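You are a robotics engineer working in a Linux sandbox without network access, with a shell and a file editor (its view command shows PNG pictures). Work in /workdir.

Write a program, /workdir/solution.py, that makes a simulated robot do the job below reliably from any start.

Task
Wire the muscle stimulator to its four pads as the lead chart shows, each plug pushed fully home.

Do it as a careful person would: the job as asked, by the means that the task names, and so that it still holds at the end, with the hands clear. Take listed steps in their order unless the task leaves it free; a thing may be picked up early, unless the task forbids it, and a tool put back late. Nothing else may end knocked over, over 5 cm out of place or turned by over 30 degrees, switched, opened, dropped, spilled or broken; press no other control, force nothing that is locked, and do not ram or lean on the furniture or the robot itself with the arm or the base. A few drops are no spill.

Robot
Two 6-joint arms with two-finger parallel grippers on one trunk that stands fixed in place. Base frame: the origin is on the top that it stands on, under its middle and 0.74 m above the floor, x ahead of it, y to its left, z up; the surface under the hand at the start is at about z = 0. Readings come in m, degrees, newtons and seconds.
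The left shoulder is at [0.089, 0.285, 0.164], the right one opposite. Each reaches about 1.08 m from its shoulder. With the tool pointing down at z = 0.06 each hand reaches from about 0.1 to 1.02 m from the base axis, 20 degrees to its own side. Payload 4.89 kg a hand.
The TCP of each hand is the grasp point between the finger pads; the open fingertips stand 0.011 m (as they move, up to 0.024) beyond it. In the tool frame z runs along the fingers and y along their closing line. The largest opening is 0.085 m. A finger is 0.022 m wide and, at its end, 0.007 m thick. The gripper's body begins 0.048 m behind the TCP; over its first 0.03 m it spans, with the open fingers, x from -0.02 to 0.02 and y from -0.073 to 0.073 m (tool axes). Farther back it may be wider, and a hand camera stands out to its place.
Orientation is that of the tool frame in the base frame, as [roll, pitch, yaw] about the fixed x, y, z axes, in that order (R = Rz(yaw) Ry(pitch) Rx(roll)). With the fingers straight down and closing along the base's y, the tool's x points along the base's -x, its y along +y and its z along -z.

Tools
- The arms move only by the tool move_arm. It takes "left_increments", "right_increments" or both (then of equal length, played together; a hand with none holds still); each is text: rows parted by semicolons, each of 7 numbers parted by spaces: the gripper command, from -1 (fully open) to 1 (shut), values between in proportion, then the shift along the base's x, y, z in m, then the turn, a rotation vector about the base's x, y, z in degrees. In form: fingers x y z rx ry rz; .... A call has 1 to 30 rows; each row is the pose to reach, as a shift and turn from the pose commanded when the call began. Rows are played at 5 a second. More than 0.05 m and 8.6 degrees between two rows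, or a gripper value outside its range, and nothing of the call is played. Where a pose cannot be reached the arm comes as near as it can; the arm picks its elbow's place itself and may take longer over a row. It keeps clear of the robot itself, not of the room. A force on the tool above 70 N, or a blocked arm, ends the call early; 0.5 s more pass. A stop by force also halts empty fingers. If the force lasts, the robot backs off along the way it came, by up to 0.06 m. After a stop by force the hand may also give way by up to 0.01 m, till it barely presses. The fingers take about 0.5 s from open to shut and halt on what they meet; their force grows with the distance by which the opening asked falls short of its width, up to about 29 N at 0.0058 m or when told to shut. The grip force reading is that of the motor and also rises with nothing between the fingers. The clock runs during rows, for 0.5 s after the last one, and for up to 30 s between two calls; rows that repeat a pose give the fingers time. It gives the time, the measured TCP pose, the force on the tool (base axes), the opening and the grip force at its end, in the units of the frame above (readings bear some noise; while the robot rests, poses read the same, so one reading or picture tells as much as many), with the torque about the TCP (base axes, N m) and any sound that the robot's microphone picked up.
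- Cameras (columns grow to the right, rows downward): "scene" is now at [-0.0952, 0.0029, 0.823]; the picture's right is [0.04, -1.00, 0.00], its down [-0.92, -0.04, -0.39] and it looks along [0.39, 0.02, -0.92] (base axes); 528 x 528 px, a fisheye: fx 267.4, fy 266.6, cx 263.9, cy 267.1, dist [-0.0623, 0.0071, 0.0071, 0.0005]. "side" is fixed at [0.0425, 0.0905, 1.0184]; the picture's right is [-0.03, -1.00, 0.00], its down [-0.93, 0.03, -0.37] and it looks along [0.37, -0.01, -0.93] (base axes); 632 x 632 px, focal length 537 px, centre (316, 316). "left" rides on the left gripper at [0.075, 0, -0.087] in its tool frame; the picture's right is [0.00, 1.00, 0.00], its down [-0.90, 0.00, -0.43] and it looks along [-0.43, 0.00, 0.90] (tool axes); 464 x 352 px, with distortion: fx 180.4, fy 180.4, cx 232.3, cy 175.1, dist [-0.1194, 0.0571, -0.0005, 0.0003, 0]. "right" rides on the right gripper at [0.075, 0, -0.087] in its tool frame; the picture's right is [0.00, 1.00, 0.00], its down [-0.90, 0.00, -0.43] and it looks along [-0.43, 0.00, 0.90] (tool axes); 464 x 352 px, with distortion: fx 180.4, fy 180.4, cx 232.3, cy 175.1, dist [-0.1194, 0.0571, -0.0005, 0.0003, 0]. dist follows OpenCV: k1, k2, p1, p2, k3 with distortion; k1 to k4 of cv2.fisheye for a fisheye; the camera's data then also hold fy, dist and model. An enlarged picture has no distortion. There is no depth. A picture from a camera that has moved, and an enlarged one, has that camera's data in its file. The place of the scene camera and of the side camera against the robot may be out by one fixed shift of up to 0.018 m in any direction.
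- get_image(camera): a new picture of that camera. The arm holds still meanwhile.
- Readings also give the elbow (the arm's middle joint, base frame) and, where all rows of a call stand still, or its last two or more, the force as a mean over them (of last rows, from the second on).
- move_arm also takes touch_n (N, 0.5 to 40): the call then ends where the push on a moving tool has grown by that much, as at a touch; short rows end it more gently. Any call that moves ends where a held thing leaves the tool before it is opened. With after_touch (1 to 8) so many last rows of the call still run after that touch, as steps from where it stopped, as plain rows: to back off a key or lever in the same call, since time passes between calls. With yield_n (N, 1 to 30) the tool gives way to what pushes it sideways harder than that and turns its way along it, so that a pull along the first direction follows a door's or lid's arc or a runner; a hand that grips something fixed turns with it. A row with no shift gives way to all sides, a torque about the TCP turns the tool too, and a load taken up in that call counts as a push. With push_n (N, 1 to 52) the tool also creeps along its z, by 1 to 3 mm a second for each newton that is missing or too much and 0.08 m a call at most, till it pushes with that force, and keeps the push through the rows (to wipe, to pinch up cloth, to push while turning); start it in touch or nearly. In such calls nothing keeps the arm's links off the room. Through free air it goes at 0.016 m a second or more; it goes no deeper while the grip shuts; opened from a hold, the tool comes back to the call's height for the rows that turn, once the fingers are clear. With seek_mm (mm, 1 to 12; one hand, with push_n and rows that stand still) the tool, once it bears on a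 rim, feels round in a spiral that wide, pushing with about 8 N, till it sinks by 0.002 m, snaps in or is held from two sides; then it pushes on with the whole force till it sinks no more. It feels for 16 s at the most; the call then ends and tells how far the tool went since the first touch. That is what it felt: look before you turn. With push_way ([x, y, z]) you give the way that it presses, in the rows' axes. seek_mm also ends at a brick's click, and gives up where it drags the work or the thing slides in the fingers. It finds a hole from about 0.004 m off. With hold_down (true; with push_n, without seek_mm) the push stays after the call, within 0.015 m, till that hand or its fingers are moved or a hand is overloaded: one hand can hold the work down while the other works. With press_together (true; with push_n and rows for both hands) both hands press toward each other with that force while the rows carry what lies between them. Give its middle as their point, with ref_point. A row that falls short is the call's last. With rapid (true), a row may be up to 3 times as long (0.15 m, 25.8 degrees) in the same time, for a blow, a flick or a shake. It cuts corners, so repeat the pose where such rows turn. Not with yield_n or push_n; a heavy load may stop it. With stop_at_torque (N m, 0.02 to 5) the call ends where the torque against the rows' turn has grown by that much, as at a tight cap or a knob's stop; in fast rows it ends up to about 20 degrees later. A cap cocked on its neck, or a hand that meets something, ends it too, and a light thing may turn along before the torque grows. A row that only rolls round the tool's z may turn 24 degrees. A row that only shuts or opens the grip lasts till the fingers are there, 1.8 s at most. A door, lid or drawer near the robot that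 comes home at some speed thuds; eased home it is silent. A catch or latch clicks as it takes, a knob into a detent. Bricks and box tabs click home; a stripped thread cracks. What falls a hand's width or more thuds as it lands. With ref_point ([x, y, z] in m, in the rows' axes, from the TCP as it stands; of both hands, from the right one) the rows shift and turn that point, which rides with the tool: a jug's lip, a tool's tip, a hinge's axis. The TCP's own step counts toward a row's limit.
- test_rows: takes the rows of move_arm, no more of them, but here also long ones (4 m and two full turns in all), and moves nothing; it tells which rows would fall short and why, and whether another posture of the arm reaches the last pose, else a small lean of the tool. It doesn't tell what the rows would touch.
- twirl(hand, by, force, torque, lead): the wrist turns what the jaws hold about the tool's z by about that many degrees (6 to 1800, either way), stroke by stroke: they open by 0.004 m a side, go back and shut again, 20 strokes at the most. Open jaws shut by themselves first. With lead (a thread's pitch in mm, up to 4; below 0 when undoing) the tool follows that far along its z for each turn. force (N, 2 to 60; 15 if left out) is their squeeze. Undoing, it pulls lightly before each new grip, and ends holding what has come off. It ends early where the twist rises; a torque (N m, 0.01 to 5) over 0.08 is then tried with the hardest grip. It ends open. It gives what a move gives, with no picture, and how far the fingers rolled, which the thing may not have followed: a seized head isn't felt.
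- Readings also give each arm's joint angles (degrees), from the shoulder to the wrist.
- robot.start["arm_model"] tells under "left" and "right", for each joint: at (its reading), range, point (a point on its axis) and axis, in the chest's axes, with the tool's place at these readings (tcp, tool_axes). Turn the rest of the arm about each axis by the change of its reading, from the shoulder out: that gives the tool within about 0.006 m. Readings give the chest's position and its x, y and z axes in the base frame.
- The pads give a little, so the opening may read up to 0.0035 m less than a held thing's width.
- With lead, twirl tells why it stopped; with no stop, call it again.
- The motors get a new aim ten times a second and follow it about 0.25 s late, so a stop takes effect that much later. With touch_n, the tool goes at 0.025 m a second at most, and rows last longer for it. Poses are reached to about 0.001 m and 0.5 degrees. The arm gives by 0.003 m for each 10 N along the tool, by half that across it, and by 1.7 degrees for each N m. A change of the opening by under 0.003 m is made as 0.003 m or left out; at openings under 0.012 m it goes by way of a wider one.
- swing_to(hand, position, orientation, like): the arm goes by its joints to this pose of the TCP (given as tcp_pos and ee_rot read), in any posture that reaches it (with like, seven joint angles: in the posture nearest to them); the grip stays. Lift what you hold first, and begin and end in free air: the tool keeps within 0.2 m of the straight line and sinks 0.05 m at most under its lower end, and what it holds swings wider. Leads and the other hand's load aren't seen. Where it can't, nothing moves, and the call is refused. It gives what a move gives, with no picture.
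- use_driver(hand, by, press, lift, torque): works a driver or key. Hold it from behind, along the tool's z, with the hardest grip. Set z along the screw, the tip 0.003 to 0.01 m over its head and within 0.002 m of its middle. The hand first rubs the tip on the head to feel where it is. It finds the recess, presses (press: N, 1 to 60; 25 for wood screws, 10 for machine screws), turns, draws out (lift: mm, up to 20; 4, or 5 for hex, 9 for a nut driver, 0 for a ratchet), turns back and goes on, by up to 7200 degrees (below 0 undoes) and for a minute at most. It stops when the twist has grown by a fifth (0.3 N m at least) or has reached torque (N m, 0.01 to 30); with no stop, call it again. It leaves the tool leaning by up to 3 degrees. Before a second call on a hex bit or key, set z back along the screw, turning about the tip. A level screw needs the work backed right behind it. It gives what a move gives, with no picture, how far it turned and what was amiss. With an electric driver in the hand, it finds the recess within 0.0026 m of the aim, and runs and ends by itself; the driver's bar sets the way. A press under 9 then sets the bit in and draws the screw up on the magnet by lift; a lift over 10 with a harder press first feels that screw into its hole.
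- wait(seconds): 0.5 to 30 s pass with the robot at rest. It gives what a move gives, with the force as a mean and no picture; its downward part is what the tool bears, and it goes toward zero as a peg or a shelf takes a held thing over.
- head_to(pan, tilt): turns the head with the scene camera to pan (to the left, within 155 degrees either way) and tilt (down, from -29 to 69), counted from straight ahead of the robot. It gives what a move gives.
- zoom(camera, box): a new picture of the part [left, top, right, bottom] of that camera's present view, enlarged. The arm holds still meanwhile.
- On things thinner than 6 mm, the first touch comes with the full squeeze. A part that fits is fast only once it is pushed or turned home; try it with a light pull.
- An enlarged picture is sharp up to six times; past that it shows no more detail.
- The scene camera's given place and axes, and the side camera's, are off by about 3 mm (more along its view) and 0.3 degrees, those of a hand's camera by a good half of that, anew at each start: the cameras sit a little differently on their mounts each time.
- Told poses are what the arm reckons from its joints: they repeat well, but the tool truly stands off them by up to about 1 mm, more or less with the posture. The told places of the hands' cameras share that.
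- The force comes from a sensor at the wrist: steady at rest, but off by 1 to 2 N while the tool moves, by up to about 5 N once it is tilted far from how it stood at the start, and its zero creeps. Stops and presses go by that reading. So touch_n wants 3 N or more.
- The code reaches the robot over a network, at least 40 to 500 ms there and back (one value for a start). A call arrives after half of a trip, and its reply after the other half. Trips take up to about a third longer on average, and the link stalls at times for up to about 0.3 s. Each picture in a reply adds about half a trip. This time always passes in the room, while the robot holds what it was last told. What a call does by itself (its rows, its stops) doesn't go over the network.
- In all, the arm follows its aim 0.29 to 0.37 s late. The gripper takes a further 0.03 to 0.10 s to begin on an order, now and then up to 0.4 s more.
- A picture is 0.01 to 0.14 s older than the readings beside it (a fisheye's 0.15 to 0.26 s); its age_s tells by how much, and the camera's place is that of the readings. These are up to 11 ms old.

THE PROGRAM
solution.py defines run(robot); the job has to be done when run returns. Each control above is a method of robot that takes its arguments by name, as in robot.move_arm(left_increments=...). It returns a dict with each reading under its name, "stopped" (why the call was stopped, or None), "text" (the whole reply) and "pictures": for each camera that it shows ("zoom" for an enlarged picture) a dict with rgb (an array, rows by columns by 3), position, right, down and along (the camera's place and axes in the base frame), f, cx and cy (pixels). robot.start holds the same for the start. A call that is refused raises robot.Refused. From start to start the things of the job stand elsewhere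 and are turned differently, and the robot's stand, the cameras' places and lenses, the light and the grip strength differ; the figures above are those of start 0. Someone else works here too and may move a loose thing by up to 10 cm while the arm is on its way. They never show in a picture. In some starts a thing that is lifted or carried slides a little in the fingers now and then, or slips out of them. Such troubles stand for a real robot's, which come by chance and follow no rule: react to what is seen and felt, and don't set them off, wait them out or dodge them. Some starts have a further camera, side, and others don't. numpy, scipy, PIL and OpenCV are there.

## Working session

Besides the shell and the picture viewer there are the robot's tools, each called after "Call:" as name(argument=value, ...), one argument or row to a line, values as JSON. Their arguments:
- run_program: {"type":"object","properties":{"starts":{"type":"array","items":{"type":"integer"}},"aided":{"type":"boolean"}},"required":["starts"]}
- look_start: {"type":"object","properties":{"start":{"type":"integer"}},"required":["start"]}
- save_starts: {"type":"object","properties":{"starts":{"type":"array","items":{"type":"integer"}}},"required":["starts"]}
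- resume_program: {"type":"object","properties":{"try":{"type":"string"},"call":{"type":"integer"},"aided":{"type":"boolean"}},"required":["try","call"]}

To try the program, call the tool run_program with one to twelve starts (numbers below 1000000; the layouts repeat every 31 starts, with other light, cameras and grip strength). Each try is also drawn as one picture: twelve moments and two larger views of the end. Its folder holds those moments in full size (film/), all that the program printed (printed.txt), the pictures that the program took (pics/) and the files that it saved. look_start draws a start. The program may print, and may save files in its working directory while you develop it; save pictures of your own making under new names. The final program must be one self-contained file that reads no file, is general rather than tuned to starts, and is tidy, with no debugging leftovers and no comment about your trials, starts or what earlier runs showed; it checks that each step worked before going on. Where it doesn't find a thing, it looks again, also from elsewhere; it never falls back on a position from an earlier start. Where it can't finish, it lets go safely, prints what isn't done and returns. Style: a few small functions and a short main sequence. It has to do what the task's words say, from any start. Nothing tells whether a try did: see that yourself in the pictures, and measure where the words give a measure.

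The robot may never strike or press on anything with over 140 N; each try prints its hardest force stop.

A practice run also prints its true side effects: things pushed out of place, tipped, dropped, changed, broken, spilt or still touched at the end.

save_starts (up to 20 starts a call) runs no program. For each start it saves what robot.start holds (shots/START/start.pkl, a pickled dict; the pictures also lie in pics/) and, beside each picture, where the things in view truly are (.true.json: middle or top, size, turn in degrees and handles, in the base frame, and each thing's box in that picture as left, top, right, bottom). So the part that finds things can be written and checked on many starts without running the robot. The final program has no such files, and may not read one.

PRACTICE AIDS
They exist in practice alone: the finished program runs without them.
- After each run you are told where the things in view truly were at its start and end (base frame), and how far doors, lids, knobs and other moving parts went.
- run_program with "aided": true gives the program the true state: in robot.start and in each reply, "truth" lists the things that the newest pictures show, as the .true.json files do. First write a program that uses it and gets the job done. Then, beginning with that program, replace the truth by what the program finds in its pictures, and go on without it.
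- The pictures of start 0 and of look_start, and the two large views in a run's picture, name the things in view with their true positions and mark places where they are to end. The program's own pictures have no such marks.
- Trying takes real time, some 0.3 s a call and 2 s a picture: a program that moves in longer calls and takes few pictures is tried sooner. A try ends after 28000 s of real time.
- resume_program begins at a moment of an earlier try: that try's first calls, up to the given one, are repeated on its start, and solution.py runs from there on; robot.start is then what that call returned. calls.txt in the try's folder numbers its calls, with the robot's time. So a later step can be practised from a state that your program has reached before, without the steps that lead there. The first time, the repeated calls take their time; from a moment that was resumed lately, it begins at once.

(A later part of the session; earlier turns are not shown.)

```bash
cd /workdir && cat src/p4_plugs.py
```

```text
# ---------------------------------------------------------------- taking a plug

GAPE, MOST_WINDING = 0.026, 240
LEANS = {'pad': (48, 42, 55, 36), 'output': (7, 16, -5, -12, -20)}


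def tool_axes(way, across, lean):
    """Tool axes with the fingers leaning from 'across' toward 'way', and the camera on that side."""
    way, side, across = plug_axes(way, across).T
    z = np.sin(np.radians(lean)) * way + np.cos(np.radians(lean)) * across
    return np.c_[np.cross(side, z), side, z]


def grasp_pose(spot, lean, behind, height):
    """TCP pose with the pads' lowest corner this far behind and above a spot."""
    R = tool_axes(heading(spot[3]), -UP, lean)
    corner = spot[:3] + height * UP - behind * heading(spot[3])
    return corner - R @ [-PAD_HALF * np.sign(lean), 0, FINGERTIP], R


def plug_grasp(plug, lean):
    """TCP pose that takes a lying plug by the rear part of its body."""
    rise, slope = PLUG_RADIUS - 0.0004, np.radians(abs(lean))
    span = min(rise / np.tan(slope), 2 * PAD_HALF * np.cos(slope)) - rise * np.tan(slope)
    return grasp_pose(plug, lean, 0.006 + max(-lean / 2000, 0) + np.sign(lean) * span / 2, 0.0004)


def planned_hold(lean):
    """The middle and the axis, in the tool frame, of a plug taken with this lean."""
    p, R = plug_grasp(np.zeros(4), lean)
    return (PLUG_RADIUS * UP - p) @ R, X @ R


def in_base(pose, hold):
    return pose[0] + pose[1] @ hold[0], pose[1] @ hold[1]


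def backed(pose, distance):
    return shifted(pose, -distance * pose[1][:, 2])


def grasp_room(scene, hand, colour, spot, grasp, opening, own):
    """The least gap round the hand as it comes down on a lead's spot, leaving out that lead within this half width."""
    gaps = [room(scene, hand, shifted(grasp, spot[2] * UP), backed(grasp, 0.045), backed(grasp, 0.09))]
    for other, marks in scene.marks.items():
        x, y, z = ((at_height(marks, spot[2] + 0.003) - grasp[0]) @ grasp[1]).T
        apart = np.max([abs(x) - PAD_HALF, abs(y) - opening / 2 - 0.007, z - FINGERTIP], 0)
        gaps.append(0.004 + 3 * apart[(abs(y) > own) | (other != colour)].min(initial=1))
    return min(gaps)


def plug_room(scene, lead, plug, hand, lean, own=0.011):
    """The room for taking a plug, also if it should prove to lie a little askew."""
    askew = [plug_grasp(plug + [0, 0, plug[2], twist], lean) for twist in (-12, 12)]
    return min(grasp_room(scene, hand, lead.colour, plug, plug_grasp(plug, lean), GAPE, own), 0.012 + room(scene, hand, *askew))


def usable_grips(scene, lead, end):
    """(cost, hand, lean of the fingers, spin at the hole) for each way in which this end can be put in, the best first."""
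    for least in (-0.001, -0.007):
        grips = [(0.001 * rank + choice[1] + 0.005 * lead.grips_tried.count((end, hand, lean)), hand, lean,
                  spin(hand, entry_pose(planned_hold(lean), *scene.hole(lead, end), choice[0], 0)))
                 for hand, (rank, lean) in product(MIRROR, enumerate(LEANS[end]))
                 if (choice := choose_across(scene, lead, end, hand, planned_hold(lean), least))]
        if grips:
            return sorted(grips)
    raise Trouble(f'its {end} is out of reach')


def winding(plug, hand, lean, final):
    """How far the hand turns from taking a plug to this final spin; too far, and the cord winds round it."""
    return abs(spin(hand, plug_grasp(plug, lean)) - final)


def setbacks_at(lead, spot):
    return sum(near(spot, [other], 0.025) for other in lead.setbacks)


def lies_well(scene, lead, end):
    """Whether a loose lead lies near this end's hole, under nothing and with nothing tall in between."""
    marks, hole = scene.marks[lead.colour], scene.hole(lead, end)[0]
    if len(scene.plugs[lead.colour]) < 2 or not near(np.array(scene.plugs[lead.colour]), [hole], 0.47).all():
        return False
    tall = np.vstack([scene.clutter, footprint(scene.poses['output'], CASE)[:, :2]]) if end == 'pad' else scene.clutter
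    return lead.moved or not (pinned_by(scene, lead) or near(np.linspace(marks[::10], hole[:2], 20), tall, 0.012).any())


def choose_plug(scene, lead, grips):
    """(plug, end, hand, lean) for the lead's next plug, such that a loose second one can be taken after it; or None."""
    plugs = scene.plugs[lead.colour]
    end = scene.first_end(lead, np.mean(plugs, 0)) if plugs else None
    if not end or not lead.seated and not lies_well(scene, lead, end):
        return None

    def gap(option):
        plug, _, hand, lean = option
        second = [max(plug_room(scene, lead, other, *grip[1:3], 1) for grip in grips[later])
                  for other in plugs for later in grips if other is not plug and later != end]
        return min([plug_room(scene, lead, plug, hand, lean)] + [max(gap, 0.003) if lead.moved else gap for gap in second])
    options = []
    for plug, (cost, hand, lean, final) in product(plugs, grips[end]):
        wound, setbacks = winding(plug, hand, lean, final), setbacks_at(lead, plug)
        if setbacks < 2 and wound < MOST_WINDING:
            cost += distance_to(plug, [scene.hole(lead, end)[0]]) / 1000 + 0.004 * setbacks + max(wound - 140, 0) / 15000
            options.append((cost, (plug, end, hand, lean)))
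    return best_of(options, gap)


def sight(arm, colour, spot, z, finder):
    """Of the poses that the finder picks out in the hand camera's view, the one most like this spot."""
    step = 0.001
    xy = grid(spot[:2] - 0.06, spot[:2] + 0.06, step)
    view = top_view([arm.look(spot[:3] + z * UP, 2.2)], at_height(xy, spot[2] + z))
    found = [other + [0, 0, spot[2], 0]
             for other in finder(lead_mask(view, colour, step), xy, step, spot[3] + np.arange(-45, 46, 3))
             if near(other, [spot], 0.03)]
    if not found:
        raise Trouble(f'the {colour} lead is not where it was')
    return min(found, key=lambda other: np.linalg.norm(other[:2] - spot[:2]) + abs(other[3] - spot[3]) / 2000)


def come_down(arm, scene, grasp, leeway):
    """Lower the open fingers to a grasp; whatever lies beneath them may stop them short by this leeway."""
    if clearance(scene, arm.hand, grasp) < -0.012:
        raise Trouble('there is no room for the hand')
    arm.go(shifted(backed(grasp, 0.012), 0.01 * UP), 0.03)
    arm.play(straight(arm.told, grasp, 0.004), touch_n=6)
    if np.linalg.norm(arm.pose[0] - grasp[0]) > leeway:
        raise Trouble('something lies in the way of the fingers')


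def pick_plug(arm, scene, lead, plug, lean):
    """Pick a plug off the table; gives its middle and axis in the tool frame."""
    arm.opening = GAPE
    travel(arm, scene, backed(plug_grasp(plug, lean), 0.09))
    plug = sight(arm, lead.colour, plug, PLUG_RADIUS, find_plugs)
    come_down(arm, scene, plug_grasp(plug, lean), 0.0028)
    middle = plug[:3] + PLUG_RADIUS * UP
    pic = arm.look(middle, 4.5)
    middle, axis = fit_plug(pic, lead.colour, middle, heading(plug[3]), (0.003, 0.003, 0.003, 5, 3))
    if cord_beside(pic, middle - 0.002 * UP, axis, HUES, (0.008, 0.0125)):
        lead.setbacks.append(plug[:2])
        raise Trouble('a cord lies across its plug')
    sag = turn(Y, 0.5 + lean / 20)  # The weight of the cord turns the plug a little in the fingers.
    hold = (middle - arm.pose[0]) @ arm.pose[1] * [1, 0, 1], sag @ unit(axis @ arm.pose[1] * [1, 0, 1])
    DEBUG.append(('hold', *hold))
    arm.take(scene.anchor(lead))
    arm.go(shifted(arm.told, 0.08 * UP), 0.02)
    return check_hold(arm, lead.colour, hold)


def check_hold(arm, colour, hold):
    """How the plug sits in the fingers now."""
    if not 0.009 < arm.width < 0.0135:
        raise Trouble(f'the {colour} plug is not in the fingers')
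    pic = arm.look(in_base(arm.pose, hold)[0] + 0.003 * arm.pose[1] @ hold[1], 4.5)
    middle, axis = in_base(arm.pose, hold)
    off = (fit_plug(pic, colour, middle, axis, (0.004, 0.003, 0.0002, 0.1, 0.1))[0] - middle) @ arm.pose[1]
    aside = hold[0][1] + off[1]
    aside += finger_middle(pic, shifted(arm.pose, aside * arm.pose[1][:, 1]), arm.width)
    DEBUG.append(('aside', round(float(hold[0][1] + off[1]) * 1e3, 2), round(float(aside) * 1e3, 2), round(float(off @ hold[1]) * 1e3, 1)))
    return hold[0] * [1, 0, 1] + aside * Y + off @ hold[1] * hold[1], hold[1]


def leaving(pose):
    """Two poses that take the open fingers off a lead: backward, then upward."""
    return backed(pose, 0.05), shifted(backed(pose, 0.05), 0.07 * UP)


def let_go(arm, opening=GAPE):
    arm.grip(opening)
    arm.taken_at = arm.anchor = None
    clear, above = leaving(arm.told)
    arm.play(straight(arm.told, clear, 0.02) + straight(clear, above, 0.03))


# ---------------------------------------------------------------- plugging in

MISSES = (0, 0), (0, 1.6), (0, -1.6), (1.5, 0), (-1.5, 0), (0, 3.2), (0, -3.2)


def entry_pose(hold, hole, way, across, depth):
    """TCP pose that puts the held pin's tip this deep into a hole, with the fingers leaning to 'across'."""
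    R = plug_axes(way, across) @ plug_axes(hold[1], UP).T
    return hole + (depth - PIN - BODY / 2) * way - R @ hold[0], R


def viewpoints(hold, end, hole, way, across):
    """Poses on the way to a hole: to take in the whole thing, to aim, to come down from, and just before the hole."""
    pose = entry_pose(hold, hole, way, across, 0)
    if end == 'pad':
        return [(hole + 0.16 * UP - 0.05 * across, tool_axes(way, across, 62)),
                *(shifted(pose, z * UP) for z in (0.04, 0.025, 0.005))]
    return [shifted(pose, by) for by in (0.05 * way + 0.06 * UP - 0.08 * across, 0.025 * way + 0.068 * UP,
                                         0.046 * UP - 0.012 * way, -0.012 * way)]


def stretch(hand, pose):
    """The share of its length that the arm needs for a pose."""
    q = inverse(hand, pose)
    return 9 if q is None else np.cos(np.radians(q[2] / 2))


def can_bear(scene, hand, pose):
    """Whether the arm has room at a pose over the stimulator, also once it has come down and given way under its push."""
    if clearance(scene, hand, pose, alone=True) < 0.004:
        return False
    sunk = forward(hand, inverse(hand, pose))[1] - [0, 0, 0.045, 0]
    return min(scene.gap_to(sunk), (sunk[:, 2] - sunk[:, 3]).min()) > 0.005


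def brace_options(scene, hand):
    """Costs and poses for pressing on the stimulator with this hand, and the balls that then cover its arm."""
    if hand not in scene.braces:
        found = []
        for v, side, lean, yaw in product((-0.083, 0, 0.083), range(-120, 121, 20), (15, 35, 55, 68), (-90, 0, 90, 180)):
            R = turn(heading(side + 90), lean) @ tool_axes(heading(yaw), -UP, 0)
            pose = placed(scene.poses['output'], [0.025, v, CASE_TOP + 0.02]) - FINGERTIP * R[:, 2], R
            if stretch(hand, pose) < 0.97 and can_bear(scene, hand, pose):
                found.append((lean / 10000, pose, arm_balls(hand, inverse(hand, pose))))
        scene.braces[hand] = found
    return scene.braces[hand]


def arm_gaps(options, hand, poses):
    """For each of the other arm's options, the room that it leaves this one at these poses, also as it bears down."""
    if not options or any(inverse(hand, pose) is None for pose in poses):
        return np.array([-1])
    theirs = np.array([balls for *_, balls in options])
    return np.min([arms_apart(arm_balls(hand, inverse(hand, pose)) + [0, 0, sunk, 0], theirs)
                   for pose in poses for sunk in (0, 0.025)], 0)


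def choose_across(scene, lead, end, hand, hold, least=-0.008):
    """The way that the fingers lean to at the hole, and its cost; None if they have no room there."""
    (hole, way), taken_at = scene.hole(lead, end), scene.arms[hand].taken_at
    if end == 'pad':
        options = [(abs(a - 90) / 30000, heading(a) * MIRROR[hand]) for a in range(-90, 270, 15)]
    else:
        options = [(a ** 2 / 400000, turn(way, a) @ -UP) for a in range(-55, 56, 5)]
    if end == 'pad' and taken_at is not None:
        options = [(cost + max(abs(spin(hand, entry_pose(hold, hole, way, across, 0)) - spin(hand, taken_at)) - 140, 0) / 15000,
                    across) for cost, across in options]

    def gap(option):
        poses = [*viewpoints(hold, end, hole, way, option[0]), entry_pose(hold, hole, way, option[0], PIN)]
        free = min(room(scene, hand, *poses, *leaving(poses[-1]) * (end == 'pad')), *((0.985 - stretch(hand, pose)) / 3 for pose in poses))
        if end == 'pad' or free < least:
            return free
        return min(free, arm_gaps(brace_options(scene, OTHER[hand]), hand, poses[-2:]).max() / 2)
    choice = best_of([(cost, (across, cost)) for cost, across in options], gap, 0.008, least)
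    return choice and (choice[0], choice[1] + max(0.008 - gap(choice), 0))


def locate(scene, end, pic):
    """Find the board or the stimulator again in a picture; True if it is about where it was."""
    before = scene.poses[end]
    pose = find_flat([pic], end, before[:2] - 0.12, before[:2] + 0.12, before[3] + np.arange(-30, 31, 3), 0.3)
    if pose is None:
        raise Trouble(f'the {THINGS[end]} is not where it was')
    still = np.linalg.norm(pose[:2] - before[:2]) < 0.03 and abs(pose[3] - before[3]) < 10
    scene.poses[end] = fit_flat(pic, end, pose) if still else pose
    scene.map_obstacles()
    return still


def carry(arm, scene, lead, end, hold):
    """Bring the held plug over its hole and find the thing again there; gives the way the fingers lean to."""
    for _ in range(3):
        choice = choose_across(scene, lead, end, arm.hand, hold)
        if choice is None:
            raise Trouble('there is no room to put its plug in')
        goal, via = viewpoints(hold, end, *scene.hole(lead, end), choice[0])[0], []
        if arm.anchor is not None and np.linalg.norm(goal[0] - arm.told[0]) > 0.2:
            tops = [(at_height(arm.anchor[:2], z), goal[1]) for z in (0.38, 0.34, 0.3, 0.26, 0.22)]
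            via = [top for top in tops if clearance(scene, arm.hand, top) > 0][:1]
        travel(arm, scene, goal, via, 0.035)
        if locate(scene, end, arm.look(placed(scene.poses[end], 0.04 * UP), 1.25)):
            better = choose_across(scene, lead, end, arm.hand, hold) if end == 'output' else None
            return (better if better and better[0] @ choice[0] > 0.9 else choice)[0]
    raise Trouble(f'the {THINGS[end]} does not keep still')


def depth_of(arm, hold, hole, way):
    middle, axis = in_base(arm.pose, hold)
    return (middle + (BODY / 2 + PIN) * axis - hole) @ way


def take_aim(arm, scene, lead, end, hold, across):
    """Measure the thing from close by; gives its hole and the way in."""
    hole, way = scene.hole(lead, end)
    arm.go(viewpoints(hold, end, hole, way, across)[1], 0.03)
    middle = hole if end == 'pad' else placed(scene.poses[end], [0.01, 0, CASE_TOP])
    scene.poses[end] = fit_flat(arm.look(middle, 2 if end == 'pad' else 1.5), end, scene.poses[end])
    return scene.hole(lead, end)


def brace(scene, lead, hand, way):
    """Set the other hand over the stimulator, clear of this one; gives the force that it has to press with.

    The farther it stands beside the line of the push, the harder it has to press.
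    """
    arm, at = scene.arms[OTHER[hand]], scene.arms[hand].pose
    options, braces = [], brace_options(scene, arm.hand)
    for (cost, pose, _), gap in zip(braces, arm_gaps(braces, hand, [at, shifted(at, 0.01 * way)])):
        aside = abs(np.cross(backed(pose, -FINGERTIP)[0] - at[0], way)[2])
        tried = sum(angle_of(pose[1] @ R.T) < 35 for R in lead.braces_tried)
        options.append((cost + aside ** 2 + 0.01 * tried, (pose, gap, aside)))
    for _ in range(4):
        choice = best_of(options, lambda option: min(option[1], 0.015 + clearance(scene, arm.hand, backed(option[0], 0.06))),
                         0.025, -0.012)
        if choice is None:
            break
        arm.opening = 0.012
        try:
            travel(arm, scene, backed(choice[0], 0.06))
        except Trouble:
            options = [pair for pair in options if angle_of(pair[1][0][1] @ choice[0][1].T) > 35]
            continue
        arm.bracing = True
        lead.braces_tried.append(choice[0][1])
        arm.play(straight(arm.told, choice[0], 0.02))
        return min(32 + 130 * choice[2], 50)
    raise Trouble('there is no room to hold the stimulator')


def bear_down(arm, force):
    """Press on the stimulator's top and keep pressing."""
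    arm.play([arm.told] * 8, push_n=force, push_way=[0, 0, -1], hold_down=True)
    if arm.force[2] < force / 2:
        raise Trouble(f'the {arm.hand} hand does not bear on the stimulator')


def ease_off(arm):
    """Take the hand off the stimulator; the arm has given way by as much as it pressed."""
    arm.play(straight(arm.told, shifted(arm.told, (0.0006 * max(arm.force[2], 0) + 0.004) * UP), 0.01))
    arm.play(straight(arm.told, backed(arm.told, 0.06), 0.03))
    arm.bracing = False


def cord_in_gap(arm, hold, hole):
    """Whether a cord lies between a held plug and the pad below it, as thick in the picture as it would be there."""
    pic, step = arm.look(hole + 0.008 * UP, 4), 0.0002
    middle, axis = in_base(arm.pose, hold)
    gap = (hole - middle) @ axis - BODY / 2
    v, w = np.moveaxis(grid((-0.014, -0.008), (0.014, gap + 0.008), step), -1, 0)
    view = top_view([pic], hole + v[..., None] * arm.pose[1][:, 1] + w[..., None] * UP)
    for colour in HUES:
        mask = cv2.morphologyEx(np.uint8(tint(view, colour) > 0.4), cv2.MORPH_CLOSE, disc(0.0012, step))
        thick, bulky = (cv2.morphologyEx(mask, cv2.MORPH_OPEN, disc(width, step)) for width in (0.0024, 0.0046))
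        cord = (thick > cv2.dilate(bulky, disc(0.002, step))) & inside(v, w, (-0.0065, 0.0065, 0, gap - 0.001))
        DEBUG.append(('gap', colour, round(cord.sum() * step ** 2 * 1e6, 1)))
        if cord.sum() * step ** 2 > 7e-6:
            return True
    return False


def shed_cords(arm, scene, hold, hole, across):
    """Bring the pin down to a pad with no cord under the plug: where one gets there, sweep in from a side instead."""
    low = entry_pose(hold, hole, -UP, across, -0.0015)
    sides = [0.025 * turn(UP, a) @ across for a in (0, 180, 90, -90)]
    for side in [side for side in sides if room(scene, arm.hand, shifted(low, side), shifted(low, -side)) > -0.003][:2]:
        if not cord_in_gap(arm, hold, hole):
            return
        corners = [arm.told] + [shifted(low, by) for by in (0.05 * UP, 0.05 * UP + side, side, -side, -0.003 * -UP)]
        arm.follow([pose for a, b in zip(corners, corners[1:]) for pose in straight(a, b, 0.0125) + [b]])


def find_hole(arm, hold, hole, way, across, force):
    """Try the pin lightly at and round the aim; True once it enters."""
    for miss in MISSES:
        aim = hole + plug_axes(way, across)[:, 1:] @ miss / 1000
        arm.follow([entry_pose(hold, aim, way, across, -0.0025)])
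        arm.play(straight(arm.told, entry_pose(hold, aim, way, across, 0.007), 0.001), touch_n=force)
        DEBUG.append(('peck', miss, round(float(depth_of(arm, hold, hole, way)) * 1e3, 1), hold))
        if depth_of(arm, hold, hole, way) > 0.0027:
            return True
        arm.follow([entry_pose(hold, aim, way, across, -0.005)])
    return False


def push(arm, hold, hole, way, force):
    left = max(PIN - depth_of(arm, hold, hole, way), 0.002)
    arm.play(straight(arm.told, shifted(arm.told, (left + 0.009) * way), 0.0016), touch_n=force)
    if abs(arm.force @ way) > 6:
        arm.play([shifted(arm.pose, -0.0005 * way)])


def push_home(scene, lead, arm, end, hold, hole, way):
    """Push the entered plug home and let go; where it binds, a new grip lets it set itself straight."""
    if end == 'output':
        arm.taken_at = None
        weight = brace(scene, lead, arm.hand, way)
    for again, force in enumerate((17, 25, 32)):
        if again:
            arm.grip(0.017)
            arm.grip(0)
        if end == 'output':
            bear_down(scene.arms[OTHER[arm.hand]], weight)
        push(arm, hold, hole, way, force)
        if end == 'pad' and depth_of(arm, hold, hole, way) < 0.0065:
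            raise Trouble(f'the {lead.colour} plug stands beside its hole')
        DEBUG.append(('pushed', round(float(depth_of(arm, hold, hole, way)) * 1e3, 1), (in_base(arm.pose, hold)[0] + BODY / 2 * in_base(arm.pose, hold)[1] - hole) @ plug_axes(way, arm.pose[1][:, 2]) * 1e3))
        if depth_of(arm, hold, hole, way) > PIN - 0.001:
            break
    let_go(arm)


def plug_in(scene, lead, plug, end, hand, lean):
    """Pick up a plug and put it into this end's hole."""
    arm = scene.arms[hand]
    lead.grips_tried.append((end, hand, lean))
    hold = pick_plug(arm, scene, lead, plug, lean)
    across = carry(arm, scene, lead, end, hold)
    lead.moved = True
    for force in (6, 9):
        hole, way = take_aim(arm, scene, lead, end, hold, across)
        hold = check_hold(arm, lead.colour, hold)
        above, before = viewpoints(hold, end, hole, way, across)[2:]
        arm.follow(straight(arm.told, above, 0.03) + straight(above, before, 0.025))
        if end == 'pad':
            shed_cords(arm, scene, hold, hole, across)
        if find_hole(arm, hold, hole, way, across, force):
            lead.seated[end] = hand, hold
            scene.map_obstacles()
            return push_home(scene, lead, arm, end, hold, hole, way)
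        arm.follow([before] + straight(before, above, 0.025))
    raise Trouble(f'the {lead.colour} plug does not enter its hole')


def push_again(scene, lead, end):
    """Take hold of a plug that stands out of its hole, and push it home."""
    hand, hold = lead.seated[end]
    arm = scene.arms[hand]
    arm.opening = GAPE
    lead.setbacks.append(scene.hole(lead, end)[0][:2])
    across = carry(arm, scene, lead, end, hold)
    hole, way = take_aim(arm, scene, lead, end, hold, across)
    grasp = entry_pose(hold, hole, way, across, PIN - lead.gaps[end])
    arm.go(backed(grasp, 0.04), 0.03)
    arm.go(grasp, 0.005, touch_n=8)
    arm.grip(0)
    if not 0.009 < arm.width < 0.0165:
        raise Trouble(f'the {lead.colour} plug is not in the fingers')
    push_home(scene, lead, arm, end, hold, hole, way)
```

```bash
cd /workdir && cat src/p5_cords.py src/p6_main.py
```

```text
# ---------------------------------------------------------------- moving things out of the way

PINCH = 0.02
FEET = [(SHOULDER * mirror * [1, 1, 0], 0.075) for mirror in MIRROR.values()] + [(0.02 * X, 0.045)]


def pinch_pose(spot, flip, lean, height=0.0):
    return grasp_pose(spot + [0, 0, 0, flip], lean, 0, height)


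def is_plug(scene, lead, spot):
    return any(spot is plug for plug in scene.plugs[lead.colour])


def tip_pose(case, hand, stance, height):
    """TCP pose with one tip of the shut fingers this high over the stimulator's end on this hand's side."""
    side, (twist, lean, roll) = -MIRROR[hand][1], stance
    inward = heading(case[3] - side * 90)
    R = turn(inward, roll) @ turn(np.cross(inward, UP), lean) @ tool_axes(heading(case[3] + twist), -UP, 0)
    tip = R @ [-PAD_HALF * np.sign(R[2, 0].round(2)), -0.007 * np.sign(R[2, 1]), FINGERTIP]
    return placed(case, [0, side * (CASE[3] - 0.01), CASE_TOP + height]) - tip, R


def tip_options(scene, hand):
    """Costs and stances for tipping the stimulator with this hand, and the balls that then cover its arm."""
    found = []
    for stance in product((0, 180), (20, 35, 50), (0, -25, 25)):
        pose = tip_pose(scene.poses['output'], hand, stance, 0.02)
        if can_bear(scene, hand, pose) and clearance(scene, hand, shifted(pose, 0.08 * UP), alone=True) > 0.002:
            found.append(((stance[1] + abs(stance[2])) / 5000, stance, arm_balls(hand, inverse(hand, pose))))
    return found


def lifting(hand, grasp, height=0.35):
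    """Poses that draw the fingers back from a pinch, then raise them upright and clear of the arm's own base."""
    clear, top, base = backed(grasp, 0.09), at_height(grasp[0][:2], height), SHOULDER * MIRROR[hand]
    top[0] = max(top[0], base[0] + np.sqrt(max(0.27 ** 2 - (top[1] - base[1]) ** 2, 0)))
    upright = tool_axes(np.cross(UP, grasp[1][:, 1]), -UP, 0)
    return straight(grasp, clear, 0.03) + straight(clear, (top, upright), 0.03)


def pinches(scene, lead, places, onward, tipper=None):
    """Unlike ways (hand, spot, stance, note) of taking a lead at one of the (cost, spot, note) places, the best first.

    The hand also needs room at the poses that onward gives for it. If a hand has to tip the stimulator meanwhile,
    the other one takes the lead and leaves it room.
    """
    hands, tips = ([OTHER[tipper]], tip_options(scene, tipper)) if tipper else (MIRROR, [])
    stances = list(product((0, 180), (0, -20, 20), (0, -20, 20, -35, 35)))
    options = [(cost + (abs(lean) + abs(twist)) / 4000 + 0.004 * (spot[1] * MIRROR[hand][1] > 0.15)
                + 0.02 * setbacks_at(lead, spot), (hand, spot, (flip + twist, lean), note))
               for (cost, spot, note), hand, (flip, twist, lean) in product(places, hands, stances)]

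    def gap(option):
        hand, spot, stance, note = option
        grasp, widths = pinch_pose(spot, *stance), (GAPE, 0.011) if is_plug(scene, lead, spot) else (PINCH, 0.006)
        least = grasp_room(scene, hand, lead.colour, spot, grasp, *widths)
        if least <= -0.002:
            return least
        poses = onward(hand, grasp, note)
        return min(least, room(scene, hand, *poses), 0.008 + arm_gaps(tips, hand, [grasp, *poses]).max() if tipper else 1)

    def alike(a, b):
        return a[0] == b[0] and near(a[1], [b[1]], 0.04) and heading(a[1][3] + a[2][0]) @ heading(b[1][3] + b[2][0]) > 0
    while choice := best_of(options, gap, least=-0.002):
        yield choice
        options = [pair for pair in options if not alike(pair[1], choice)]


def pinch(arm, scene, lead, spot, stance):
    """Take a lead between the fingertips."""
    arm.opening = GAPE if is_plug(scene, lead, spot) else PINCH
    travel(arm, scene, backed(pinch_pose(spot, *stance), 0.09))
    if is_plug(scene, lead, spot):
        spot = sight(arm, lead.colour, spot, PLUG_RADIUS, find_plugs)
    else:
        spot = sight(arm, lead.colour, spot, 0.0015, lambda *view: find_cord(*view, 0.003))
    come_down(arm, scene, pinch_pose(spot, *stance, -0.001), 0.0105)
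    middle, others = spot[:3] + 0.003 * UP, [colour for colour in HUES if colour != lead.colour]
    if cord_beside(arm.look(middle, 4.5), middle, heading(spot[3] + stance[0]), others, (0, arm.opening / 2)):
        raise Trouble('another cord lies between the fingers')
    arm.take(scene.anchor(lead))
    if not 0.0012 < arm.width < 0.0135:
        raise Trouble('it is not in the fingers')
    arm.play([shifted(arm.told, 0.005 * UP)])


def pinned_by(scene, lead):
    """The end ('pad', 'output') whose thing may stand on the cord of a lead that lies as it was found; or None."""
    if lead.moved or lead.seated:
        return None
    hidden = scene.cover('output')
    onward = [(spot[:3] + t * heading(spot[3]))[:2] for spot in scene.cords[lead.colour] if near(spot, hidden, 0.025)
              for t in np.linspace(-0.12, 0.12, 25)]
    marks, case = scene.marks[lead.colour], hidden if lead.snags else footprint(scene.poses['output'], CASE)
    if near(np.vstack([marks, *onward]), case, 0.008).any():
        return 'output'
    return 'pad' if near(marks, footprint(scene.poses['pad'], BOARD), 0.008).any() else None


def along_cord(start, spots, longest, limit):
    """The length of the shortest chain of links, each about in line with the cord, from a start to each spot."""
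    poses = np.array([start, *spots])
    links = poses[:, None, :2] - poses[:, :2]
    lengths = np.linalg.norm(links, axis=-1)
    askew = abs(links[..., 0] * np.cos(np.radians(poses[:, 3])) + links[..., 1] * np.sin(np.radians(poses[:, 3]))) < 0.75 * lengths
    askew[0] &= np.isfinite(start[3])
    return dijkstra(lengths * ~(askew | askew.T) * (lengths < longest), indices=0, limit=limit)[1:]


def loose_end_places(scene, lead):
    """(cost, spot, hang) for lifting a half-wired lead; hang is the most cord that can lie beyond the spot."""
    spots, plugs, anchor = scene.cords[lead.colour], scene.plugs[lead.colour], scene.anchor(lead)
    runs = 0.85 * along_cord(np.r_[scene.shadow(anchor), 0, np.nan], spots, 0.1, CORD)
    hangs = CORD - np.where(np.isfinite(runs), runs, distance_to(np.reshape(spots, (-1, 4)), [anchor]))
    for plug in plugs:
        hangs = np.minimum(hangs, 0.02 + along_cord(np.r_[placed(plug, -0.02 * X), plug[3]], spots, 0.032, 0.14))
    return [(0, plug, 0) for plug in plugs] + [(0.01 + hang / 6, spot, hang) for spot, hang in zip(spots, hangs) if hang < 0.3]


def lift_places(scene, lead, pinned):
    """(cost, spot, hang) for lifting a loose lead: mid-cord, but close to a plug if it has to be drawn from under something."""
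    marks, plugs = scene.marks[lead.colour], scene.plugs[lead.colour]
    ends, places = [placed(plug, 0.005 * X)[:2] for plug in plugs] or [marks[marks[:, 0].argmin()]], []
    for spot in scene.cords[lead.colour] + plugs:
        hang = min(distance_to(spot, ends), CORD / 2)
        if not pinned:
            places.append(((CORD / 2 - hang) / 5, spot, hang))
        elif hang < 0.13:
            places.append(((abs(hang - 0.04) + abs(spot[1] - scene.poses[pinned][1])) / 5, spot, hang))
    return places


def free_places(scene, lead, length, farthest):
    """(cost, place) pairs: free places for the plugs of a lead whose cord is laid out along the place's heading."""
    hard = np.vstack([scene.clutter] + [ring(foot, radius, 24)[0][:, :2] for foot, radius in FEET]
                     + [footprint(scene.poses[end], box)[:, :2] for end, (box, _) in SHAPES.items()])
    soft = np.vstack([marks for colour, marks in scene.marks.items() if colour != lead.colour])
    xy = grid((0.14, -0.34), (0.56, 0.9), 0.025).reshape(-1, 2)
    yaws = np.arange(-180, 180, 15) if lead.seated else np.arange(-120, 121, 15)
    holes = [scene.hole(lead, next(iter(lead.seated), None) or scene.first_end(lead, spot))[0][:2] for spot in xy]
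    far, costs = np.linalg.norm(xy - holes, axis=1), []
    for yaw in yaws:
        if lead.seated:  # The cord should run on toward its seated end, and not double back over the plug.
            course = (1 - unit(holes - xy) @ heading(yaw)[:2]) / 30 + np.maximum(0.27 - far, 0) / 6
        else:
            course = np.maximum(far - 0.25, 0) / 10 + abs(yaw) / 30000
        line = xy[:, None] + np.linspace(-0.035, length + 0.02, 10)[:, None] * heading(yaw)[:2]
        gaps = [distance_to(line, points, 0.1) for points in (hard, soft)]
        plugs, cord = np.minimum(*gaps)[:, :3].min(1), gaps[0].min(1)
        surveyed = inside(line[..., 0], line[..., 1], (0.07, 0.64, -0.46, min(scene.wall, 1) - 0.05)).all(1)
        costs.append(np.where((plugs > 0.025) & (cord > 0.015) & (far < farthest) & surveyed, 0, np.inf)
                     + np.maximum(0.075 - plugs, 0) + np.maximum(0.06 - cord, 0) / 2
                     + np.maximum(0.04 - gaps[1], 0).mean(1) / 3 + course)
    return sorted([(row[k], np.r_[spot, 0, yaws[k]]) for spot, row in zip(xy, np.transpose(costs))
                   for k in row.argsort()[:7:2] if row[k] < np.inf], key=lambda pair: pair[0])


def takeable(scene, place, grips):
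    """The share of the plugs that one of these grips could take, of those that come to lie about at this place."""
    plugs = [place + [*aside * heading(place[3] + 90), 180 + twist] for aside, twist in product((-0.03, 0.03), (-30, 30))]
    return np.mean([any(winding(plug, hand, lean, final) < MOST_WINDING - 10
                        and all(clearance(scene, hand, backed(plug_grasp(plug, lean), back)) > 0.003 for back in (0, 0.09))
                        for _, hand, lean, final in grips) for plug in plugs])


def landings(scene, lead, grips, start, places):
    """(cost, place) pairs: of the free places, some good ones near the start where the lead's plugs could be taken."""
    found = []
    for cost, place in places:
        if len(found) > 40 and cost > sorted(pair[0] for pair in found)[20]:
            break
        shares = {end: takeable(scene, place, choices) for end, choices in grips.items()}
        if shares[scene.first_end(lead, place)]:
            found.append((cost + 0.04 * sum(1 - share for share in shares.values()) + distance_to(place, [start]) / 60, place))
    return found


def laying(drop):
    """The hand's way, from the place where a hanging plug is set down, that lays out the cord above it."""
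    if drop < 0.35:
        return np.array([[0, 0, drop + 0.04], [drop + 0.02, 0, 0.034 if drop else 0.028]])
    return np.array([[0, 0.03, drop + 0.04], [0.22, 0.03, drop - 0.18], [0.22, -0.03, drop - 0.23], [CORD - drop, -0.03, 0.036]])


def leashed(poses, anchor, reach):
    """The poses, each drawn toward the anchor, if there is one, till it is within this reach."""
    if anchor is None:
        return poses
    return [(anchor + (p - anchor) * min(reach / np.linalg.norm(p - anchor), 1), R) for p, R in poses]


def plan_carry(scene, lead, grips, hand, spot, stance, hang):
    """How high to lift a pinched lead, and poses that then carry it and lay it out where its plugs can be taken; or None."""
    grasp, anchor, reach = pinch_pose(spot, *stance), scene.anchor(lead), CORD - hang - 0.04
    drop = min(hang, 0.14) if lead.seated else CORD - hang
    tops = leashed([lifting(hand, grasp, z)[-1] for z in (min(drop + 0.21, 0.62), min(drop + 0.15, 0.54), 0.35)], anchor, reach)
    top, steps = next((pose for pose in tops if clearance(scene, hand, pose) > 0), tops[-1]), laying(drop)
    plug = min(scene.plugs[lead.colour], key=lambda plug: distance_to(spot, [plug]), default=None)
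    if plug is None or hang > 0.15:
        sides = {90: 0, -90: 0}
    else:
        ahead = heading(plug[3]) if plug is spot else plug[:3] - spot[:3]
        facing = 180 * int(ahead @ heading(spot[3] + stance[0]) > 0)
        sides = {facing: 0} if hang < 0.02 else {facing: 0, facing - 45: 0.003, facing + 45: 0.003, 90: 0.01, -90: 0.01}

    def corners(place, side):
        R = tool_axes(heading(place[3] + side), -UP, 0)
        return leashed([(p, R) for p in placed(place, [[*steps[0, :2], min(top[0][2], 0.54)], *steps])], anchor, reach)

    def poses(option):
        return [pose for a, b in zip([top, *corners(*option)], corners(*option)) for pose in straight(a, b, 0.025)]
    farthest = np.sqrt(max(reach ** 2 - drop ** 2, 0.22 ** 2)) if lead.seated else 1
    places = (pair for pair in free_places(scene, lead, steps[:, 0].max(), min(farthest, 0.42))
              if any(room(scene, hand, *corners(pair[1], side)) > 0.002 for side in sides))
    choice = best_of([(cost + sides[side] + abs((place[3] + side - spot[3] - stance[0] + 180) % 360 - 180) / 30000, (place, side))
                      for cost, place in landings(scene, lead, grips, spot, places) for side in sides],
                     lambda option: room(scene, hand, *poses(option)[::-2]))
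    DEBUG.append(('landing', hand, spot, stance, hang, choice))
    return choice and (top[0][2], poses(choice))


def plan_move(scene, lead, grips):
    """(hand, spot, stance, hang, height, poses) for carrying a lead to where its loose plugs can be taken."""
    marks, pinned, anchor = scene.marks[lead.colour], pinned_by(scene, lead), scene.anchor(lead)
    if not len(marks):
        raise Trouble('it is not in view')
    places = loose_end_places(scene, lead) if lead.seated else lift_places(scene, lead, pinned)
    tipper = 'right' if marks[:, 1].mean() > scene.poses['output'][1] else 'left'

    def onward(hand, grasp, hang):
        return leashed(lifting(hand, grasp, 0.25 if lead.seated else 0.35)[::-3], anchor, CORD - hang)
    for choice in islice(pinches(scene, lead, places, onward, tipper if pinned == 'output' else None), 5):
        if carrying := plan_carry(scene, lead, grips, *choice):
            return *choice, *carrying
    raise Trouble('there is no room to move it')


def tip_up(arm, scene, stroke):
    """Bear on the stimulator's end on this arm's side and draw it outward, so that its other end comes up."""
    options, lifter = tip_options(scene, arm.hand), scene.arms[OTHER[arm.hand]]
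    gaps = arm_gaps(options, lifter.hand, [lifter.pose, *lifting(lifter.hand, lifter.pose)[::-3]])
    choice = best_of([(cost, (stance, gap)) for (cost, stance, _), gap in zip(options, gaps)], lambda option: option[1],
                     least=-0.012)
    if choice is None:
        raise Trouble('there is no room to tip the stimulator off it')
    arm.opening = 0
    travel(arm, scene, tip_pose(scene.poses['output'], arm.hand, choice[0], 0.1), least=-0.012)
    with suppress(Trouble):  # The other hand may hide it.
        locate(scene, 'output', arm.look(placed(scene.poses['output'], 0.04 * UP), 1.25))
    arm.bracing, drag = True, -stroke * MIRROR[arm.hand][1] * heading(scene.poses['output'][3] + 90)
    arm.go(tip_pose(scene.poses['output'], arm.hand, choice[0], 0.02), 0.02)
    bear_down(arm, 52)
    arm.play(straight(arm.told, shifted(arm.told, drag), 0.002))
    return drag


def move_lead(scene, lead, hand, spot, stance, hang, height, path):
    """Lift a lead, feeling whether it snags, and carry it to where its plugs can be taken."""
    arm, helper, tries = scene.arms[hand], scene.arms[OTHER[hand]], min(lead.snags, 2)
    pinned = pinned_by(scene, lead) == 'output'
    pinch(arm, scene, lead, spot, stance)
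    drag = tip_up(helper, scene, 0.02 + 0.003 * tries) if pinned else None
    feel = {'touch_n': 5 + tries} if pinned or tries or lead.seated or is_plug(scene, lead, spot) else {}
    free = arm.play(leashed(lifting(hand, arm.told, height), arm.anchor, CORD - hang), 6, **feel)
    if not free:
        lead.snags += 1
        arm.play(straight(arm.told, shifted(arm.taken_at, 0.015 * UP), 0.02), touch_n=6)
        let_go(arm, GAPE)
    if pinned:
        helper.play(straight(helper.told, shifted(helper.told, -0.75 * drag), 0.002))
        ease_off(helper)
        park(helper, scene)
    if not free:
        raise Trouble('it does not come up freely')
    arm.follow(straight(arm.told, path[0], 0.025) + path[1:], **feel if lead.seated and hang else {})
    lead.moved = True
    let_go(arm, GAPE)


def foot_touched(scene, lead):
    """The foot of the robot that a lead lies against or very close to, or None."""
    for foot, radius in FEET:
        if near(scene.marks[lead.colour], scene.shadow(np.linspace(foot, foot + 0.1 * UP, 6)), radius + 0.022).sum() > 5:
            return foot
    return None


def choose_tug(scene, lead):
    """(hand, spot, stance, step) for drawing a lead's cord away from the robot's foot."""
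    foot, marks = foot_touched(scene, lead), scene.marks[lead.colour]
    closest = marks[distance_to(marks, [foot]).argmin()]
    places = [(distance_to(spot, [closest]) / 5 + abs(veer) / 10000, spot,
               turn(UP, veer) @ unit(spot[:3] - foot) * 0.07 + 0.015 * UP)
              for spot, veer in product(scene.cords[lead.colour], (0, -40, 40))
              if near(spot, [closest], 0.17) and not near(spot, [scene.hole(lead, 'pad')[0]], 0.14)]
    for choice in pinches(scene, lead, places, lambda _, grasp, step: [shifted(grasp, step)]):
        return choice
    raise Trouble('there is no room to take it')


def tug_cord(scene, lead, hand, spot, stance, step):
    """Draw a wired cord aside, gently enough to leave its plugs in."""
    arm = scene.arms[hand]
    lead.tugs += 1
    pinch(arm, scene, lead, spot, stance)
    arm.play(straight(arm.told, shifted(arm.told, step), 0.01), touch_n=4)
    let_go(arm, PINCH)


def plan_slide(scene):
    """(hand, pose, stroke) for sliding the stimulator back a little, if no hand fits between it and the robot."""
    case = scene.poses['output']
    way, blockers = heading(case[3]), np.vstack([at_height(scene.clutter, 0), footprint(scene.poses['pad'], BOARD)])
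    u, v, _ = ((blockers - case[:3]) @ turn(UP, case[3])).T
    stroke = min(0.245 - distance_to(placed(case, SOCKETS), [foot for foot, _ in FEET]).min(),
                 scene.first.poses['output'][0] + 0.033 - case[0],
                 u[inside(u, v, (CASE[1], 1, CASE[2], CASE[3]))].min(initial=1) - CASE[1] - 0.005)
    if stroke < 0.018:
        return None
    options = []
    for hand, lean, aside, before in product(MIRROR, (12, 5), range(-60, 61, 10), (0.03, 0.022)):
        R = tool_axes(way, turn(way, aside) @ -UP, lean)
        pose = placed(case, [CASE[0] - before, 0, 0.028]) - R @ [PAD_HALF, 0, FINGERTIP], R
        options.append((abs(aside) / 20000 - lean / 3000 - before / 2, (hand, pose, stroke)))
    return best_of(options, lambda option: room(scene, option[0], option[1], backed(option[1], 0.06)), least=-0.005)


def slide_back(scene, _, hand, pose, stroke):
    """Feel for the stimulator's front with shut fingers, and push it back by this stroke."""
    arm, way = scene.arms[hand], heading(scene.poses['output'][3])
    arm.opening = 0
    travel(arm, scene, backed(pose, 0.06), least=-0.01)
    arm.go(pose, 0.02, touch_n=6)
    if arm.play(straight(arm.told, shifted(arm.told, 0.06 * way), 0.003), touch_n=4):
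        raise Trouble('the stimulator is not where it was')
    arm.go(shifted(arm.told, (stroke + 0.002) * (way + 0.1 * UP)), 0.003, touch_n=35)


# ---------------------------------------------------------------- the job

MOST_STEPS, MOST_TUGS = 60, 4


def open_work(scene):
    """The leads that need work, the most urgent first; once all are wired, those that lie against the robot."""
    def urgency(lead):
        marks = scene.marks[lead.colour]
        in_the_way = near(marks, footprint(scene.poses['output'], (-0.18, -0.05, -0.11, 0.11)), 0.005).sum() > 50
        left = not len(marks) or marks[:, 1].mean() > scene.poses['pad'][1] + 0.1
        return (len(lead.setbacks) // 4, not lead.seated, not lead.moved, not pinned_by(scene, lead), not in_the_way,
                left, -PADS[lead.pad, 1], lead.output)
    return sorted([lead for lead in scene.leads if lead.undone()]
                  or [lead for lead in scene.leads if lead.tugs < MOST_TUGS and foot_touched(scene, lead) is not None],
                  key=urgency)


def plan_step(scene, lead):
    """What to do next for a lead: the place that is concerned, the action and its further arguments."""
    if not lead.undone():
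        choice = choose_tug(scene, lead)
        return choice[1], tug_cord, choice
    case, loose = scene.poses['output'], [end for end in THINGS if end not in lead.seated]
    for end in lead.undone():
        if end in lead.seated and setbacks_at(lead, scene.hole(lead, end)[0]) < 4:
            return scene.hole(lead, end)[0], push_again, [end]
    if not loose:
        raise Trouble('its plug does not go home')
    if not setbacks_at(lead, case) and (choice := plan_slide(scene)):
        return case, slide_back, choice
    grips = {end: usable_grips(scene, lead, end) for end in loose}
    if choice := choose_plug(scene, lead, grips):
        return choice[0], plug_in, choice
    choice = plan_move(scene, lead, grips)
    return choice[1], move_lead, choice


def put_back(arm, scene):
    arm.play(straight(arm.told, shifted(arm.told, 0.03 * UP), 0.02))
    travel(arm, scene, shifted(arm.taken_at, 0.04 * UP), step=0.03)
    arm.play(straight(arm.told, shifted(arm.taken_at, 0.003 * UP), 0.005), touch_n=6)


def withdraw(scene):
    """Put back what a hand still holds, lift the hands clear and park both arms."""
    arms = sorted(scene.arms.values(), key=lambda arm: not arm.bracing)
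    for arm in arms:
        if arm.taken_at is not None and arm.width > 0.001:
            with suppress(Trouble):
                put_back(arm, scene)
        if arm.bracing:
            ease_off(arm)
        elif arm.opening == 0 or arm.pose[0][2] < 0.1:
            let_go(arm)
    for arm in arms + arms:
        if abs(arm.q - PARK).max() > 3:
            with suppress(Trouble):
                park(arm, scene)


def calibrate(head, scene):
    """Correct the head camera's place by where a hand camera sees the board."""
    head.calibrated, lead = True, scene.leads[0]
    _, hand, lean, _ = usable_grips(scene, lead, 'pad')[0]
    try:
        carry(scene.arms[hand], scene, lead, 'pad', planned_hold(lean))
    finally:
        withdraw(scene)
    board = scene.poses['pad']
    if locate(scene, 'pad', head.look(footprint(board, 1.25 * np.array(BOARD)))):
        head.correct(at_height(board[:2], 0) - scene.poses['pad'][:3])
        DEBUG.append(('shift', head.shift))


def take_step(scene):
    """Do one step for the most urgent lead that allows one."""
    for lead in open_work(scene):
        try:
            place, action, arguments = plan_step(scene, lead)
        except Trouble as trouble:
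            print(f'{lead.colour} lead: {trouble}')
            continue
        DEBUG.append(('work', lead.colour, lead.undone(), action.__name__, place, arguments[1:] if action is plug_in else arguments[2:] if action in (slide_back, tug_cord) else ''))
        try:
            action(scene, lead, *arguments)
        except Trouble as trouble:
            print(f'{lead.colour} lead: {trouble}')
            lead.setbacks.append(place[:2])
        return withdraw(scene)
    raise Trouble('no lead can be worked on')


def clear_the_view(arms):
    """Raise the arms that are not parked, then swing them to where they park."""
    arms = [arm for arm in arms.values() if abs(arm.q - PARK).max() > 3]
    for arm in arms:
        arm.opening = GAPE
        arm.play(swung(arm.hand, arm.q, np.r_[arm.q[0], PARK[1:]], 0.045))
    for arm in arms:
        arm.play(swung(arm.hand, arm.q, PARK, 0.045))


def report(leads):
    """Print what is left undone."""
    ends = [f'the {lead.colour} lead into {f"pad {lead.letter}" if end == "pad" else f"output {lead.output + 1}"}'
            for lead in leads for end in lead.undone()]
    print('Not done:', ', '.join(ends) or ('a cord still lies against the robot' if leads else 'none of the wiring'))


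def run(robot):
    arms, head, leads = {hand: Arm(robot, hand) for hand in MIRROR}, Head(robot), []
    pans = [0, 15, -15, 30, 0, 8]
    head.aim(pans.pop(0))
    for _ in range(MOST_STEPS):
        try:
            clear_the_view(arms)
            leads = leads or read_wiring(head)
            scene = survey(head, arms, leads)
            if not head.calibrated:
                calibrate(head, scene)
            elif open_work(scene):
                take_step(scene)
            else:
                return
        except Trouble as trouble:
            print(trouble)
            if not pans:
                break
            head.aim(pans.pop(0))
    report(leads)
```

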